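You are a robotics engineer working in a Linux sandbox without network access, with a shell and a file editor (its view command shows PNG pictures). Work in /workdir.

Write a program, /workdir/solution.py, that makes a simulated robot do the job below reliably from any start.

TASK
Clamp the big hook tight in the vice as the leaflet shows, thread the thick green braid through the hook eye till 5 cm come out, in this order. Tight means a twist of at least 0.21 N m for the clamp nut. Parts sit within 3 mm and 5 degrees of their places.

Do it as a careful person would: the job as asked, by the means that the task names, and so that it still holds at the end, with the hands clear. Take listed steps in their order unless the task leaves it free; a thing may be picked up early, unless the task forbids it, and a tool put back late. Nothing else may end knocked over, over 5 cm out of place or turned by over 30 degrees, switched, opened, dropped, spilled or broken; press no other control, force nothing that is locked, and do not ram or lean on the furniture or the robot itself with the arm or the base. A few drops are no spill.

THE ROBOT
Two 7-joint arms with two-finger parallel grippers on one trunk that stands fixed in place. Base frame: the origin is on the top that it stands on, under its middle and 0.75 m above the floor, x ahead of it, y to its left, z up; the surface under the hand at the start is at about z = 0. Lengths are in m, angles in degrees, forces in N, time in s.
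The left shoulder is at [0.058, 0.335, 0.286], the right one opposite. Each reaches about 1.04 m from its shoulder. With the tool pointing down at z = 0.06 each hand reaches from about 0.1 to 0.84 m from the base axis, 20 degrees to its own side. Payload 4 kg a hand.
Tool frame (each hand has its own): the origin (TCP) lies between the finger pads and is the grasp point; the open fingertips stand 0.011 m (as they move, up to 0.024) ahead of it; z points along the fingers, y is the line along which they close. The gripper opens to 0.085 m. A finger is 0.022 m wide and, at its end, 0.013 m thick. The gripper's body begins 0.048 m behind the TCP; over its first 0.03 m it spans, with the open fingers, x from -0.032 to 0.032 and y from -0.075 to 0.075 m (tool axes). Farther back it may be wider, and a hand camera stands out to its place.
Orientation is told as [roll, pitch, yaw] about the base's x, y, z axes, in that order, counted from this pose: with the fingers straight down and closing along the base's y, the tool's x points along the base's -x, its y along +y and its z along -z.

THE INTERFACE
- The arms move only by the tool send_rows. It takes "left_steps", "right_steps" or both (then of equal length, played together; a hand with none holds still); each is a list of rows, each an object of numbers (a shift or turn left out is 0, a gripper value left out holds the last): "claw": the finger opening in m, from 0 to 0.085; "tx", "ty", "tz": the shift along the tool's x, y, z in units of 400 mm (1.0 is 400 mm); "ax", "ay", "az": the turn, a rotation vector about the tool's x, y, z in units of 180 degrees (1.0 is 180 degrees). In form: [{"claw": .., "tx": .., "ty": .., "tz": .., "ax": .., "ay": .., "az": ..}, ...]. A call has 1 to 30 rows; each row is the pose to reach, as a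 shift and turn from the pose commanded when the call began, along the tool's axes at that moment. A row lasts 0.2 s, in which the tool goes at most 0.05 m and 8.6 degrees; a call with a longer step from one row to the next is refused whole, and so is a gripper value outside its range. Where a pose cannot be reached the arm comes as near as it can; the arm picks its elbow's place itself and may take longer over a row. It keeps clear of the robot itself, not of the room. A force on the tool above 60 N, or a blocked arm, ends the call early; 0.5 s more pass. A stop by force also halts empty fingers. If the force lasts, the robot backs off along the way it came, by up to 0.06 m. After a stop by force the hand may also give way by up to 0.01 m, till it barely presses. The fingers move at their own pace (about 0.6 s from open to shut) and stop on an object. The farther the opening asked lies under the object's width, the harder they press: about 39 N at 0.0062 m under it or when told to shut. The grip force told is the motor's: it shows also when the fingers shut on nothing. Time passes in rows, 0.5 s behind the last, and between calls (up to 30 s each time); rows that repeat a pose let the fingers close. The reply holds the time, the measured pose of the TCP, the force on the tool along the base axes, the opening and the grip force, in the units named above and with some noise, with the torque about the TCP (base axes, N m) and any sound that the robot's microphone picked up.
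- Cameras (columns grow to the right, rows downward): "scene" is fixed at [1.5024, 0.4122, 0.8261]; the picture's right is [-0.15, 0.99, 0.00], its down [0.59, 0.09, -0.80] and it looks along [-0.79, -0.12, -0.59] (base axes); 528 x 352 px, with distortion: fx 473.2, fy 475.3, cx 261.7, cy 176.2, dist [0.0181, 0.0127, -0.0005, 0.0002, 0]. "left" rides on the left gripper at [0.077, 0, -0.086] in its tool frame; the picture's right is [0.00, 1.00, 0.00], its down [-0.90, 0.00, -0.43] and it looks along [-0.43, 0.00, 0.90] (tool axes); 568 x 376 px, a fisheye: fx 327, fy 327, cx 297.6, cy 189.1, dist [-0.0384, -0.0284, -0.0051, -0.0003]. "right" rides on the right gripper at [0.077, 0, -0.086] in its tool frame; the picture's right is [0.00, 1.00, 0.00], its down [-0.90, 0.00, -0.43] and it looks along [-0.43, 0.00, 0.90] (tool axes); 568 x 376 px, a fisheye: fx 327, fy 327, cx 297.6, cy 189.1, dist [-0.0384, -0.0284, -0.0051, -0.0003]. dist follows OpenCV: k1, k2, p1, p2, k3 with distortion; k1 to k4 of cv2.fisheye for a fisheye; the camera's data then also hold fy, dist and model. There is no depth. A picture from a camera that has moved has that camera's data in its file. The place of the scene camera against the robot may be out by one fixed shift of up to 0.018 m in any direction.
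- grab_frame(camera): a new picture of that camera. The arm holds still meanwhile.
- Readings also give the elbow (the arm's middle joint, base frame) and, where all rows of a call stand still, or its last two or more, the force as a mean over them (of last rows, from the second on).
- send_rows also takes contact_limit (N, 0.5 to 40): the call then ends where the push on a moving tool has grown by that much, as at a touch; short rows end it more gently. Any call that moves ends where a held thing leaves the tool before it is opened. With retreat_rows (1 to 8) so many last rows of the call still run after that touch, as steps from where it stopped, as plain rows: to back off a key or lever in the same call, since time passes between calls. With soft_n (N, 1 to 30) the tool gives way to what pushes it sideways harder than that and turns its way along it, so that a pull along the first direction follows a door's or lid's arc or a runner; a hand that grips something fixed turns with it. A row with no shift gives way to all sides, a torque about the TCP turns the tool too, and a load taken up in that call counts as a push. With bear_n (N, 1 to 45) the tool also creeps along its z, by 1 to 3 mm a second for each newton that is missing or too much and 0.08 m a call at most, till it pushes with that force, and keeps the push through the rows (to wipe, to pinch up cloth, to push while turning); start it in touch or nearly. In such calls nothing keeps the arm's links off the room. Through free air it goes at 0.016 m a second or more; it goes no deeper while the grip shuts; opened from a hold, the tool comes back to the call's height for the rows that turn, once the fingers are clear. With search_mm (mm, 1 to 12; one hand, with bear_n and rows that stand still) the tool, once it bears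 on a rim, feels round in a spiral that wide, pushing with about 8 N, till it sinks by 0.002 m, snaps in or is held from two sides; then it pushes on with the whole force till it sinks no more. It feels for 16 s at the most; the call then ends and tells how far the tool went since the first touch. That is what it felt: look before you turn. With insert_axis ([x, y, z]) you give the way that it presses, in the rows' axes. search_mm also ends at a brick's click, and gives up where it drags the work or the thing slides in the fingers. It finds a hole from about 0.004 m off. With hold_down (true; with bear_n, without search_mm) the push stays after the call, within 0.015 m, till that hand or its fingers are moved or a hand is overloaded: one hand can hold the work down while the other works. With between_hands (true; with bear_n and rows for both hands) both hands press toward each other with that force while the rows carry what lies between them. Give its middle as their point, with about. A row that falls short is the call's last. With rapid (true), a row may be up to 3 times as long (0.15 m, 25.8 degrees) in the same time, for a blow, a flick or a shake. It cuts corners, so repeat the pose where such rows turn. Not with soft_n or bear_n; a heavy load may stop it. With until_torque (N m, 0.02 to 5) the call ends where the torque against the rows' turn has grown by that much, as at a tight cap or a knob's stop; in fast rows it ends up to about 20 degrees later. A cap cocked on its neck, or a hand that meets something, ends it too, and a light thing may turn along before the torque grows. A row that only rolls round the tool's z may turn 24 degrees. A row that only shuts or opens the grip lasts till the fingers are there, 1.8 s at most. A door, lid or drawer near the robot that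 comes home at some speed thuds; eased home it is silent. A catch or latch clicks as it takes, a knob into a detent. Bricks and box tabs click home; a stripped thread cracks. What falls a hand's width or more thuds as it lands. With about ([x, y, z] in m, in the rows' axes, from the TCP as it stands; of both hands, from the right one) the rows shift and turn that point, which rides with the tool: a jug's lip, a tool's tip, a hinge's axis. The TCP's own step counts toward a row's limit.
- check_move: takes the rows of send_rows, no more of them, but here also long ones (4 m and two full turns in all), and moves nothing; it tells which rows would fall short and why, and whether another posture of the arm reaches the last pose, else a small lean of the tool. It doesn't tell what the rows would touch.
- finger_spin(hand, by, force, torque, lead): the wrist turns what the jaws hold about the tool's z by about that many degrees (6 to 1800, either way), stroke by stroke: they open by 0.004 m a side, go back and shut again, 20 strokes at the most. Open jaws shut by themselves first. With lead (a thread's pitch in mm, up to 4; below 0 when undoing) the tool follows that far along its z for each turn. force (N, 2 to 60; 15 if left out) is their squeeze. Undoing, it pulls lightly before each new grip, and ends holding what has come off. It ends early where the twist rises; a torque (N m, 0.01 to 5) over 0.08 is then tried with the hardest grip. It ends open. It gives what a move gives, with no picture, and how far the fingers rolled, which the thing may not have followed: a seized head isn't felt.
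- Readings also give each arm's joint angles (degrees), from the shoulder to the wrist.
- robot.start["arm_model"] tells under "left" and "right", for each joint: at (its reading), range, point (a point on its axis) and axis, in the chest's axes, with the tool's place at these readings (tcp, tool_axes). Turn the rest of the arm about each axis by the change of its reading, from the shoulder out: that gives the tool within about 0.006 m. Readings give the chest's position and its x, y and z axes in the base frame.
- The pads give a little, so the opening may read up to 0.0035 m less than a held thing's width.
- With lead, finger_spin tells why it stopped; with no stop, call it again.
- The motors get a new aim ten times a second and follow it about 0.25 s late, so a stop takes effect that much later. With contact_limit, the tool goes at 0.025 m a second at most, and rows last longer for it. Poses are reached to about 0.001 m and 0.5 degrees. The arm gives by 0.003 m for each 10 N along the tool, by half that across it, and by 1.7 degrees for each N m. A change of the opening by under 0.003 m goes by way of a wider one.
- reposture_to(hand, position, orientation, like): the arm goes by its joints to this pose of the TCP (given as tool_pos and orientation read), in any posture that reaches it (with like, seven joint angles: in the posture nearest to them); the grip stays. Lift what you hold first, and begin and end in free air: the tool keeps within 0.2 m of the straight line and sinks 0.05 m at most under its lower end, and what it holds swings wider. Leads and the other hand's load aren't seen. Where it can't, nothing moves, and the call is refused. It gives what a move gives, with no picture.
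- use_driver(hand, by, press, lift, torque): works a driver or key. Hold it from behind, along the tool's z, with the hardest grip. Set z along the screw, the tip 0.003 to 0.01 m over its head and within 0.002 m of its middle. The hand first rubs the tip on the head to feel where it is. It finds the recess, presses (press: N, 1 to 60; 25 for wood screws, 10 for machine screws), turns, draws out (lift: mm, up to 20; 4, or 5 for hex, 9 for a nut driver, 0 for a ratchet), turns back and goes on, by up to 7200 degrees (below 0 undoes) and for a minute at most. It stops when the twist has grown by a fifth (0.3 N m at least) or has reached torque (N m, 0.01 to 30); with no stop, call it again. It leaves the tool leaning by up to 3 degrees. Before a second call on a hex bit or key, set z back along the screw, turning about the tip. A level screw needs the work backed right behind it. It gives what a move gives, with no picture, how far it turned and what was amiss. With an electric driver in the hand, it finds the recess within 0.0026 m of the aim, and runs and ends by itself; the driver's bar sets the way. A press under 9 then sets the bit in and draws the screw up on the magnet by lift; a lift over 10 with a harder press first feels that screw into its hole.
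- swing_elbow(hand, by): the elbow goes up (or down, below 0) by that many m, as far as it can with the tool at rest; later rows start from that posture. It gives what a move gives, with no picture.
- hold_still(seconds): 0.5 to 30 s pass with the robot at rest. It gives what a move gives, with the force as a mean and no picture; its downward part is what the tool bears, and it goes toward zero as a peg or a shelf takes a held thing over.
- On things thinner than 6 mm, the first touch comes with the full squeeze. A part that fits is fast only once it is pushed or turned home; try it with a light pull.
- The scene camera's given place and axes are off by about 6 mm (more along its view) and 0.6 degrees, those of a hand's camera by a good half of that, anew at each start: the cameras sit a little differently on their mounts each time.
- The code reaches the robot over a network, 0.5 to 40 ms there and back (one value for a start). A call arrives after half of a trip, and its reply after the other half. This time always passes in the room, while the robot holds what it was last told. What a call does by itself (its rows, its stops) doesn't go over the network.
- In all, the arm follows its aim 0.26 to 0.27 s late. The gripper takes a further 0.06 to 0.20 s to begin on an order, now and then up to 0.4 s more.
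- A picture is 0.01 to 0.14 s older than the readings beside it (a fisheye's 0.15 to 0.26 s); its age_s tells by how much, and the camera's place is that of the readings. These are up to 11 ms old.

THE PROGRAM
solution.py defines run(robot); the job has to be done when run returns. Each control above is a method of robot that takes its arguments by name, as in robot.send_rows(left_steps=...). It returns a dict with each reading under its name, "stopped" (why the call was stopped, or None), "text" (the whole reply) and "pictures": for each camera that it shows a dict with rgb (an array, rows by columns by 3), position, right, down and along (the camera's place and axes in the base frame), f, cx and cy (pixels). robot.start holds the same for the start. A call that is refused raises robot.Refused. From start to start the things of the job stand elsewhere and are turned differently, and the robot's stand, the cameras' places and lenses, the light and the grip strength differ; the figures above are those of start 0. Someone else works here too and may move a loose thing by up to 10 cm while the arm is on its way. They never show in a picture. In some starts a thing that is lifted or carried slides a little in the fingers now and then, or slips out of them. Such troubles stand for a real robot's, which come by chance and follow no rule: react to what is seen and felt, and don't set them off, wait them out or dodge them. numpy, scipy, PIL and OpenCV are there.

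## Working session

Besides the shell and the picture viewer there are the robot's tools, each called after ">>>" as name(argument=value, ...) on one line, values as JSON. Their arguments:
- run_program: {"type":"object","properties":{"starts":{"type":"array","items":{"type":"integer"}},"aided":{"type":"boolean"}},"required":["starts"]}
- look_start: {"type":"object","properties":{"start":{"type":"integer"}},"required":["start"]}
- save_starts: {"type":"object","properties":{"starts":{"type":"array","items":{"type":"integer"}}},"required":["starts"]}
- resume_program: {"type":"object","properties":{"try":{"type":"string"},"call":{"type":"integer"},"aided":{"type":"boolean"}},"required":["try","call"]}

Start 0 reads:
clock: 0.0
left_tool_pos: [0.4639, 0.5884, 0.2626]
left_orientation: [0.0, -0.1, 0.0]
left_contact_force: [0.4, 0.1, -0.1]
left_wrist_torque: [0.0, -0.02, -0.02]
left_width: 0.085
left_grasp_force: 0.1
left_joint angles: [-16.5, 26.0, 25.2, 83.0, -11.3, 73.4, -137.2]
left_elbow: [0.2382, 0.3884, 0.6627]
right_tool_pos: [0.3748, 0.0319, 0.2587]
right_orientation: [0.0, 0.0, 0.0]
right_contact_force: [-0.3, 0.0, -0.7]
right_wrist_torque: [-0.02, 0.04, 0.03]
right_width: 0.0853
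right_grasp_force: 0.0
right_joint angles: [49.5, 25.4, 1.1, 82.7, -0.5, 71.9, 131.6]
right_elbow: [0.182, -0.1951, 0.6681]
chest position: [-0.0, 0.0, 0.2859]
chest axes: [[1.0, -0.0002, 0.0], [0.0002, 1.0, 0.0], [0.0, 0.0, 1.0]]
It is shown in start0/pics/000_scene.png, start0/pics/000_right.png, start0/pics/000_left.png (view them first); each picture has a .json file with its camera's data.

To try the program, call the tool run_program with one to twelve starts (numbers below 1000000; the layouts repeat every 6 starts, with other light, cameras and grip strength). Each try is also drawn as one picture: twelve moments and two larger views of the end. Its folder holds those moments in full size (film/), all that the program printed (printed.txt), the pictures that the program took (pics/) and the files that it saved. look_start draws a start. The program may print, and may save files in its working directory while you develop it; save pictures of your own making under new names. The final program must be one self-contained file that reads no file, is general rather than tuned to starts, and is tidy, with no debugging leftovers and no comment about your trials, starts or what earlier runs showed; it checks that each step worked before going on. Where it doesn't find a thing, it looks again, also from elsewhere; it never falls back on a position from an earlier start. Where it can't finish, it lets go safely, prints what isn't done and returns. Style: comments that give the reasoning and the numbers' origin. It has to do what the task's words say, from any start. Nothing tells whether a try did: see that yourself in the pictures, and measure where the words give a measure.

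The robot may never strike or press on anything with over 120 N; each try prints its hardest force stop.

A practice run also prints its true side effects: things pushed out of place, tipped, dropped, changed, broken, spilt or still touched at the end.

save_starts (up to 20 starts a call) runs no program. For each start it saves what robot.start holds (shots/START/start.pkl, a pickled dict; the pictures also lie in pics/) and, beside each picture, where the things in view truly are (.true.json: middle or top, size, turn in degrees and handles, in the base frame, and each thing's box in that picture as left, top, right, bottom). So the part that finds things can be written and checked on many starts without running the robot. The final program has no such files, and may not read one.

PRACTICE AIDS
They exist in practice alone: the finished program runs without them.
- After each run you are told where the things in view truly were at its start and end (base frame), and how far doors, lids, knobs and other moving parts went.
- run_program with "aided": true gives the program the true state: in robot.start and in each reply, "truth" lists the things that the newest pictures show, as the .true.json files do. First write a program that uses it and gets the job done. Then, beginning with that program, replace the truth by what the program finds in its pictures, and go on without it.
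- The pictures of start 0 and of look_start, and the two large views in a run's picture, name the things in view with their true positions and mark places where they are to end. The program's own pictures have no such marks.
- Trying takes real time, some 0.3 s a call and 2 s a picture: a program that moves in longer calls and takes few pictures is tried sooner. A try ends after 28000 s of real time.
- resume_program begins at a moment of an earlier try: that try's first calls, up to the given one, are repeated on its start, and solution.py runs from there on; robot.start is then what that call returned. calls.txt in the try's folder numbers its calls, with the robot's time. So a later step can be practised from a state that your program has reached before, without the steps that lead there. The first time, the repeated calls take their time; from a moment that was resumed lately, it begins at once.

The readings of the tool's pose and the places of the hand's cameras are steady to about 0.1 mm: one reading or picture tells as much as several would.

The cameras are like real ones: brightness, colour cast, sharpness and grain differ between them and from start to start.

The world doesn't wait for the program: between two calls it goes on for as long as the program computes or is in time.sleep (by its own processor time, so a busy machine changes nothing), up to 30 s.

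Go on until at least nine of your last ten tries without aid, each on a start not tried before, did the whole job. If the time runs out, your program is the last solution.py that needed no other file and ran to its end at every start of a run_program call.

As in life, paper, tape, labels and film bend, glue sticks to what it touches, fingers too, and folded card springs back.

```bash
cd /workdir; ls -laR . | head -50; cat start0/pics/*.json; nproc; free -g; python3 -c "import cv2, scipy, numpy; print(cv2.__version__, scipy.__version__, numpy.__version__)"
```

```text
.:
total 16
drwxr-xr-x  4 agent agent 4096 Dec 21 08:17 .
drwxr-xr-x 22 root  root  4096 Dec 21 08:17 ..
drwxr-xr-x  2 agent agent 4096 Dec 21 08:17 pics
drwxr-xr-x  3 agent agent 4096 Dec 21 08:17 start0

./pics:
total 8
drwxr-xr-x 2 agent agent 4096 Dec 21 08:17 .
drwxr-xr-x 4 agent agent 4096 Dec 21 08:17 ..

./start0:
total 12
drwxr-xr-x 3 agent agent 4096 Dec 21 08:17 .
drwxr-xr-x 4 agent agent 4096 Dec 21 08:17 ..
drwxr-xr-x 2 agent agent 4096 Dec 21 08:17 pics

./start0/pics:
total 856
drwxr-xr-x 2 agent agent   4096 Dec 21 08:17 .
drwxr-xr-x 3 agent agent   4096 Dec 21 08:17 ..
-rw-r--r-- 1 agent agent    275 Jan  1  1970 000_left.json
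-rw-r--r-- 1 agent agent 300376 Jan  1  1970 000_left.png
-rw-r--r-- 1 agent agent    275 Jan  1  1970 000_right.json
-rw-r--r-- 1 agent agent 266482 Jan  1  1970 000_right.png
-rw-r--r-- 1 agent agent    273 Jan  1  1970 000_scene.json
-rw-r--r-- 1 agent agent 282247 Jan  1  1970 000_scene.png
{"position": [0.3865, 0.5892, 0.3493], "right": [0.0013, 1.0, -0.0001], "down": [0.9027, -0.001, 0.4302], "along": [0.4302, -0.0007, -0.9027], "f": 327.0, "cx": 297.6, "cy": 189.1, "fy": 327.0, "dist": [-0.0384, -0.0284, -0.0051, -0.0003], "model": "fisheye", "age_s": 0.221}{"position": [0.2983, 0.0314, 0.345], "right": [0.0008, 1.0, -0.0009], "down": [0.9032, -0.0004, 0.4292], "along": [0.4292, -0.0012, -0.9032], "f": 327.0, "cx": 297.6, "cy": 189.1, "fy": 327.0, "dist": [-0.0384, -0.0284, -0.0051, -0.0003], "model": "fisheye", "age_s": 0.243}{"position": [1.5024, 0.4122, 0.8261], "right": [-0.1479, 0.989, 0.0], "down": [0.5884, 0.088, -0.8038], "along": [-0.7949, -0.1189, -0.5949], "f": 473.2, "cx": 261.7, "cy": 176.2, "fy": 475.3, "dist": [0.0181, 0.0127, -0.0005, 0.0002, 0], "model": "radial", "age_s": 0.02}2
               total        used        free      shared  buff/cache   available
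Mem:               3           0           3           0           0           3
Swap:              0           0           0
4.12.0 1.16.1 2.3.5
```

View /workdir/start0/pics/000_scene.png

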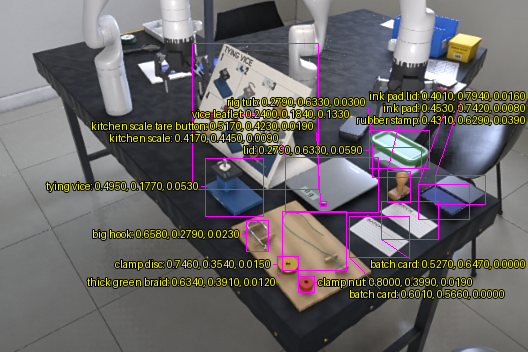

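View /workdir/start0/pics/000_right.png

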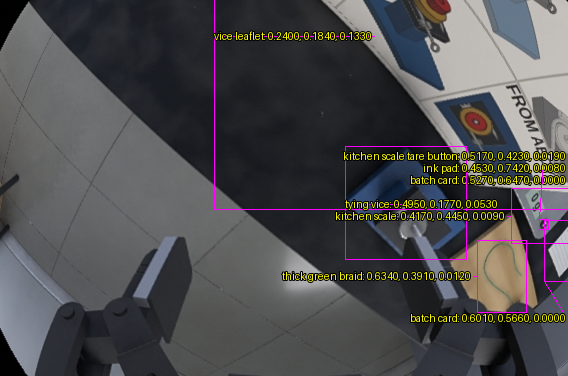

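View /workdir/start0/pics/000_left.png

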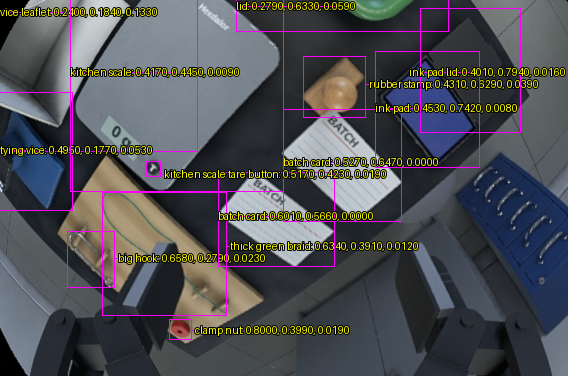

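>>> save_starts(starts=[0,1,2,3,4,5,6,7,8,9,10,11])

```text
shots/0: start.pkl, pics/000_scene.true.json, pics/000_right.true.json, pics/000_left.true.json
shots/1: start.pkl, pics/000_scene.true.json, pics/000_right.true.json, pics/000_left.true.json
shots/2: start.pkl, pics/000_scene.true.json, pics/000_right.true.json, pics/000_left.true.json
shots/3: start.pkl, pics/000_scene.true.json, pics/000_right.true.json, pics/000_left.true.json
shots/4: start.pkl, pics/000_scene.true.json, pics/000_right.true.json, pics/000_left.true.json
shots/5: start.pkl, pics/000_scene.true.json, pics/000_right.true.json, pics/000_left.true.json
shots/6: start.pkl, pics/000_scene.true.json, pics/000_right.true.json, pics/000_left.true.json
shots/7: start.pkl, pics/000_scene.true.json, pics/000_right.true.json, pics/000_left.true.json
shots/8: start.pkl, pics/000_scene.true.json, pics/000_right.true.json, pics/000_left.true.json
shots/9: start.pkl, pics/000_scene.true.json, pics/000_right.true.json, pics/000_left.true.json
shots/10: start.pkl, pics/000_scene.true.json, pics/000_right.true.json, pics/000_left.true.json
shots/11: start.pkl, pics/000_scene.true.json, pics/000_right.true.json, pics/000_left.true.json
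```

```bash
cd /workdir; ls -R shots/0; cat shots/0/pics/000_scene.true.json; python3 -c "
import pickle
d=pickle.load(open('shots/0/start.pkl','rb'))
for k,v in d.items():
    if k=='pictures':
        for c,p in v.items(): print(c,{a:(b if a!='rgb' else b.shape) for a,b in p.items()})
    else: print(k,v)
"
```

```text
shots/0:
pics
start.pkl

shots/0/pics:
000_left.json
000_left.png
000_left.true.json
000_right.json
000_right.png
000_right.true.json
000_scene.json
000_scene.png
000_scene.true.json
{"time_s": 0.0, "things": [{"name": "big hook", "centre": [0.658, 0.279, 0.023], "size": [0.107, 0.044, 0.018], "yaw": 40.0, "tilt": 0, "foot_top_z": [0.014, 0.032], "box": [246, 220, 268, 251]}, {"name": "clamp disc", "centre": [0.746, 0.354, 0.015], "size": [0.048, 0.048, 0.012], "yaw": 40.0, "tilt": 0, "foot_top_z": [0.009, 0.021], "box": [277, 256, 298, 275]}, {"name": "clamp nut", "centre": [0.8, 0.399, 0.019], "size": [0.032, 0.032, 0.019], "yaw": 40.0, "tilt": 0, "foot_top_z": [0.009, 0.028], "box": [298, 276, 314, 292]}, {"name": "thick green braid", "centre": [0.634, 0.391, 0.012], "corners": [[0.553, 0.347, 0.01], [0.579, 0.324, 0.01], [0.75, 0.484, 0.021], [0.75, 0.484, 0.021]], "top_z": 0.022, "box": [282, 211, 346, 270]}, {"name": "hook eye", "top": [0.705, 0.294, 0.023], "size": [0.01, 0.01], "yaw": 40.0}, {"name": "rubber stamp", "centre": [0.431, 0.629, 0.039], "size": [0.062, 0.032, 0.078], "yaw": 135.0, "tilt": 0, "foot_top_z": [0.0, 0.078], "handles": [[0.431, 0.629, 0.061]], "box": [387, 171, 410, 202]}, {"name": "vice leaflet", "centre": [0.24, 0.184, 0.133], "size": [0.42, 0.193, 0.265], "yaw": 45.0, "tilt": 0, "foot_top_z": [0.0, 0.265], "box": [192, 43, 318, 189]}, {"name": "lid", "centre": [0.279, 0.633, 0.059], "size": [0.17, 0.098, 0.017], "yaw":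 45.0, "tilt": 0, "foot_top_z": [0.051, 0.068], "box": [369, 130, 429, 168]}, {"name": "batch card", "centre": [0.527, 0.647, 0.0], "size": [0.127, 0.076, 0.0], "yaw": 45.0, "tilt": 0, "foot_top_z": [0.0, 0.0], "box": [381, 201, 438, 239]}, {"name": "tying vice", "centre": [0.495, 0.177, 0.053], "size": [0.15, 0.095, 0.106], "yaw": 45.0, "tilt": 0, "foot_top_z": [0.0, 0.106], "box": [205, 158, 263, 216]}, {"name": "kitchen scale", "centre": [0.417, 0.445, 0.009], "size": [0.17, 0.22, 0.018], "yaw": 45.0, "tilt": 0, "foot_top_z": [0.0, 0.018], "box": [285, 157, 378, 212]}, {"name": "batch card", "centre": [0.601, 0.566, 0.0], "size": [0.127, 0.076, 0.0], "yaw": 49.0, "tilt": 0, "foot_top_z": [0.0, 0.0], "box": [349, 216, 409, 257]}, {"name": "ink pad", "centre": [0.453, 0.742, 0.008], "size": [0.11, 0.072, 0.016], "yaw": 45.0, "tilt": 0, "foot_top_z": [0.0, 0.016], "box": [418, 184, 469, 219]}, {"name": "kitchen scale tare button", "centre": [0.517, 0.423, 0.019], "handles": [[0.517, 0.423, 0.021]], "moves": "slides", "axis": [0.0, 0.0, -1.0], "now": -0.0, "shut_open": [0.0, 0.002], "box": [320, 201, 326, 206]}, {"name": "rig tub", "centre": [0.279, 0.633, 0.03], "size": [0.162, 0.09, 0.061], "yaw": 45.0, "tilt": 0, "foot_top_z": [0.0, 0.061], "box": [372, 147, 421, 177]}, {"name": "ink pad lid", "centre": [0.401, 0.794, 0.016], "handles": [[0.374, 0.822, 0.016]], "moves": "turns", "axis": [-0.71, -0.71, 0.0], "pivot": [0.427, 0.768, 0.017], "now": 180.0, "shut_open": [0.0, 180.0], "box": [435, 175, 485, 204]}]}stopped None
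text clock: 0.0
left_tool_pos: [0.4639, 0.5884, 0.2626]
left_orientation: [0.0, -0.1, 0.0]
left_contact_force: [0.4, 0.1, -0.1]
left_wrist_torque: [0.0, -0.02, -0.02]
left_width: 0.085
left_grasp_force: 0.1
left_joint angles: [-16.5, 26.0, 25.2, 83.0, -11.3, 73.4, -137.2]
left_elbow: [0.2382, 0.3884, 0.6627]
right_tool_pos: [0.3748, 0.0319, 0.2587]
right_orientation: [0.0, 0.0, 0.0]
right_contact_force: [-0.3, 0.0, -0.7]
right_wrist_torque: [-0.02, 0.04, 0.03]
right_width: 0.0853
right_grasp_force: 0.0
right_joint angles: [49.5, 25.4, 1.1, 82.7, -0.5, 71.9, 131.6]
right_elbow: [0.182, -0.1951, 0.6681]
chest position: [-0.0, 0.0, 0.2859]
chest axes: [[1.0, -0.0002, 0.0], [0.0002, 1.0, 0.0], [0.0, 0.0, 1.0]]
clock 0.0
left_tool_pos [0.4639, 0.5884, 0.2626]
left_orientation [0.0, -0.1, 0.0]
left_contact_force [0.4, 0.1, -0.1]
left_wrist_torque [0.0, -0.02, -0.02]
left_width 0.085
left_grasp_force 0.1
left_joint angles [-16.5, 26.0, 25.2, 83.0, -11.3, 73.4, -137.2]
left_elbow [0.2382, 0.3884, 0.6627]
right_tool_pos [0.3748, 0.0319, 0.2587]
right_orientation [0.0, 0.0, 0.0]
right_contact_force [-0.3, 0.0, -0.7]
right_wrist_torque [-0.02, 0.04, 0.03]
right_width 0.0853
right_grasp_force 0.0
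right_joint angles [49.5, 25.4, 1.1, 82.7, -0.5, 71.9, 131.6]
right_elbow [0.182, -0.1951, 0.6681]
chest position [-0.0, 0.0, 0.2859]
chest axes [[1.0, -0.0002, 0.0], [0.0002, 1.0, 0.0], [0.0, 0.0, 1.0]]
scene {'position': array([1.5024, 0.4122, 0.8261]), 'right': array([-0.1479,  0.989 ,  0.    ]), 'down': array([ 0.5884,  0.088 , -0.8038]), 'along': array([-0.7949, -0.1189, -0.5949]), 'f': 473.2, 'cx': 261.7, 'cy': 176.2, 'fy': 475.3, 'dist': array([ 0.0181,  0.0127, -0.0005,  0.0002,  0.    ]), 'model': 'radial', 'age_s': 0.02, 'rgb': (352, 528, 3)}
right {'position': array([0.2983, 0.0314, 0.345 ]), 'right': array([ 8.e-04,  1.e+00, -9.e-04]), 'down': array([ 9.032e-01, -4.000e-04,  4.292e-01]), 'along': array([ 0.4292, -0.0012, -0.9032]), 'f': 327.0, 'cx': 297.6, 'cy': 189.1, 'fy': 327.0, 'dist': array([-0.0384, -0.0284, -0.0051, -0.0003]), 'model': 'fisheye', 'age_s': 0.243, 'rgb': (376, 568, 3)}
left {'position': array([0.3865, 0.5892, 0.3493]), 'right': array([ 1.3e-03,  1.0e+00, -1.0e-04]), 'down': array([ 0.9027, -0.001 ,  0.4302]), 'along': array([ 4.302e-01, -7.000e-04, -9.027e-01]), 'f': 327.0, 'cx': 297.6, 'cy': 189.1, 'fy': 327.0, 'dist': array([-0.0384, -0.0284, -0.0051, -0.0003]), 'model': 'fisheye', 'age_s': 0.221, 'rgb': (376, 568, 3)}
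arm_model {'left': {'at': [-16.54, 26.02, 25.23, 83.01, -11.27, 73.4, -137.25], 'range': [[-175.0, 175.0], [-126.0, 126.0], [-175.0, 175.0], [2.0, 145.0], [-175.0, 175.0], [-117.0, 117.0], [-175.0, 175.0]], 'point': [[0.06, 0.33, -0.1283], [0.0585, 0.3352, 0.0], [0.1451, 0.3675, 0.1891], [0.2376, 0.389, 0.377], [0.3883, 0.5197, 0.3165], [0.4631, 0.5885, 0.2863], [0.4634, 0.5884, 0.1189]], 'axis': [[0.0, 0.0, -1.0], [-0.2846, 0.9586, 0.0], [0.4205, 0.1248, 0.8987], [-0.6247, 0.7581, 0.187], [0.7042, 0.6505, -0.2845], [-0.6786, 0.7345, -0.0004], [0.0012, 0.0006, -1.0]], 'slides': [False, False, False, False, False, False, False], 'tcp': [0.4635, 0.5885, -0.0232], 'tool_axes': [[-1.0, 0.0003, -0.0011], [0.0003, 1.0, 0.0006], [0.0012, 0.0006, -1.0]]}, 'right': {'at': [49.54, 25.43, 1.1, 82.66, -0.5, 71.91, 131.61], 'range': [[-175.0, 175.0], [-126.0, 126.0], [-175.0, 175.0], [2.0, 145.0], [-175.0, 175.0], [-117.0, 117.0], [-175.0, 175.0]], 'point': [[0.06, -0.33, -0.1283], [0.0641, -0.3335, 0.0], [0.1276, -0.2689, 0.19], [0.1814, -0.196, 0.38], [0.3082, -0.0436, 0.3153], [0.375, 0.0318, 0.2824], [0.3748, 0.032, 0.1149]], 'axis': [[0.0, 0.0, 1.0], [-0.7608, 0.649, 0.0], [-0.2786, -0.3267, -0.9031], [-0.7494, 0.662, -0.0082], [-0.6313, -0.7108, 0.3103], [-0.7477, 0.6641, 0.0], [-0.0002, -0.0002, 1.0]], 'slides': [False, False, False, False, False, False, False], 'tcp': [0.3749, 0.032, -0.0271], 'tool_axes': [[-1.0, 0.0001, -0.0002], [0.0001, 1.0, 0.0002], [0.0002, 0.0002, -1.0]]}}
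```

```bash
cd /workdir; mkdir -p v; python3 -c "
import pickle,cv2,numpy as np
for name,rng in (('a',range(0,6)),('b',range(6,12))):
    ims=[]
    for s in rng:
        d=pickle.load(open(f'shots/{s}/start.pkl','rb'))
        im=d['pictures']['scene']['rgb'][:,:,::-1]
        print(s,im.shape,d['pictures']['scene']['position'],d['left_tool_pos'],d['right_tool_pos'], d['pictures']['left']['rgb'].shape, d['pictures']['left']['f'])
        ims.append(cv2.resize(im,(792,528),interpolation=cv2.INTER_CUBIC))
    cv2.imwrite(f'v/scenes_{name}.png',np.vstack([np.hstack(ims[i:i+2]) for i in (0,2,4)]))
"
```

```text
0 (352, 528, 3) [1.5024 0.4122 0.8261] [0.4639, 0.5884, 0.2626] [0.3748, 0.0319, 0.2587] (376, 568, 3) 327.0
1 (352, 528, 3) [ 0.4814 -0.3584  0.8727] [0.4391, 0.4402, 0.3033] [0.3758, 0.0141, 0.2852] (376, 568, 3) 327.0
2 (352, 528, 3) [1.242  0.3821 0.5958] [0.4666, 0.5335, 0.3527] [0.3726, 0.0537, 0.3008] (376, 568, 3) 327.0
3 (352, 528, 3) [ 0.2881 -0.3539  0.8305] [0.4421, 0.4448, 0.3485] [0.376, 0.0157, 0.3553] (376, 568, 3) 327.0
4 (352, 528, 3) [ 0.589  -0.4228  0.7818] [0.416, 0.4128, 0.2754] [0.3733, 0.0488, 0.3444] (376, 568, 3) 327.0
5 (352, 528, 3) [1.369  0.3963 1.0266] [0.4033, 0.5349, 0.3222] [0.3761, -0.01, 0.2859] (376, 568, 3) 327.0
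6 (352, 528, 3) [ 0.4202 -0.408   0.7765] [0.4302, 0.4562, 0.3423] [0.3756, 0.0173, 0.2721] (376, 568, 3) 327.0
7 (352, 528, 3) [1.1791 0.1527 0.7517] [0.4882, 0.5438, 0.275] [0.3762, -0.0001, 0.3113] (376, 568, 3) 327.0
8 (352, 528, 3) [1.1192 0.2925 0.7991] [0.4345, 0.4525, 0.3198] [0.3756, 0.0195, 0.292] (376, 568, 3) 327.0
9 (352, 528, 3) [1.475  0.0429 0.9534] [0.4881, 0.4809, 0.2817] [0.3758, 0.0214, 0.319] (376, 568, 3) 327.0
10 (352, 528, 3) [1.1993 0.2201 0.7027] [0.4405, 0.5384, 0.3416] [0.3756, 0.0193, 0.2684] (376, 568, 3) 327.0
11 (352, 528, 3) [1.411  0.4275 0.9796] [0.433, 0.5995, 0.2809] [0.3746, 0.0368, 0.279] (376, 568, 3) 327.0
```

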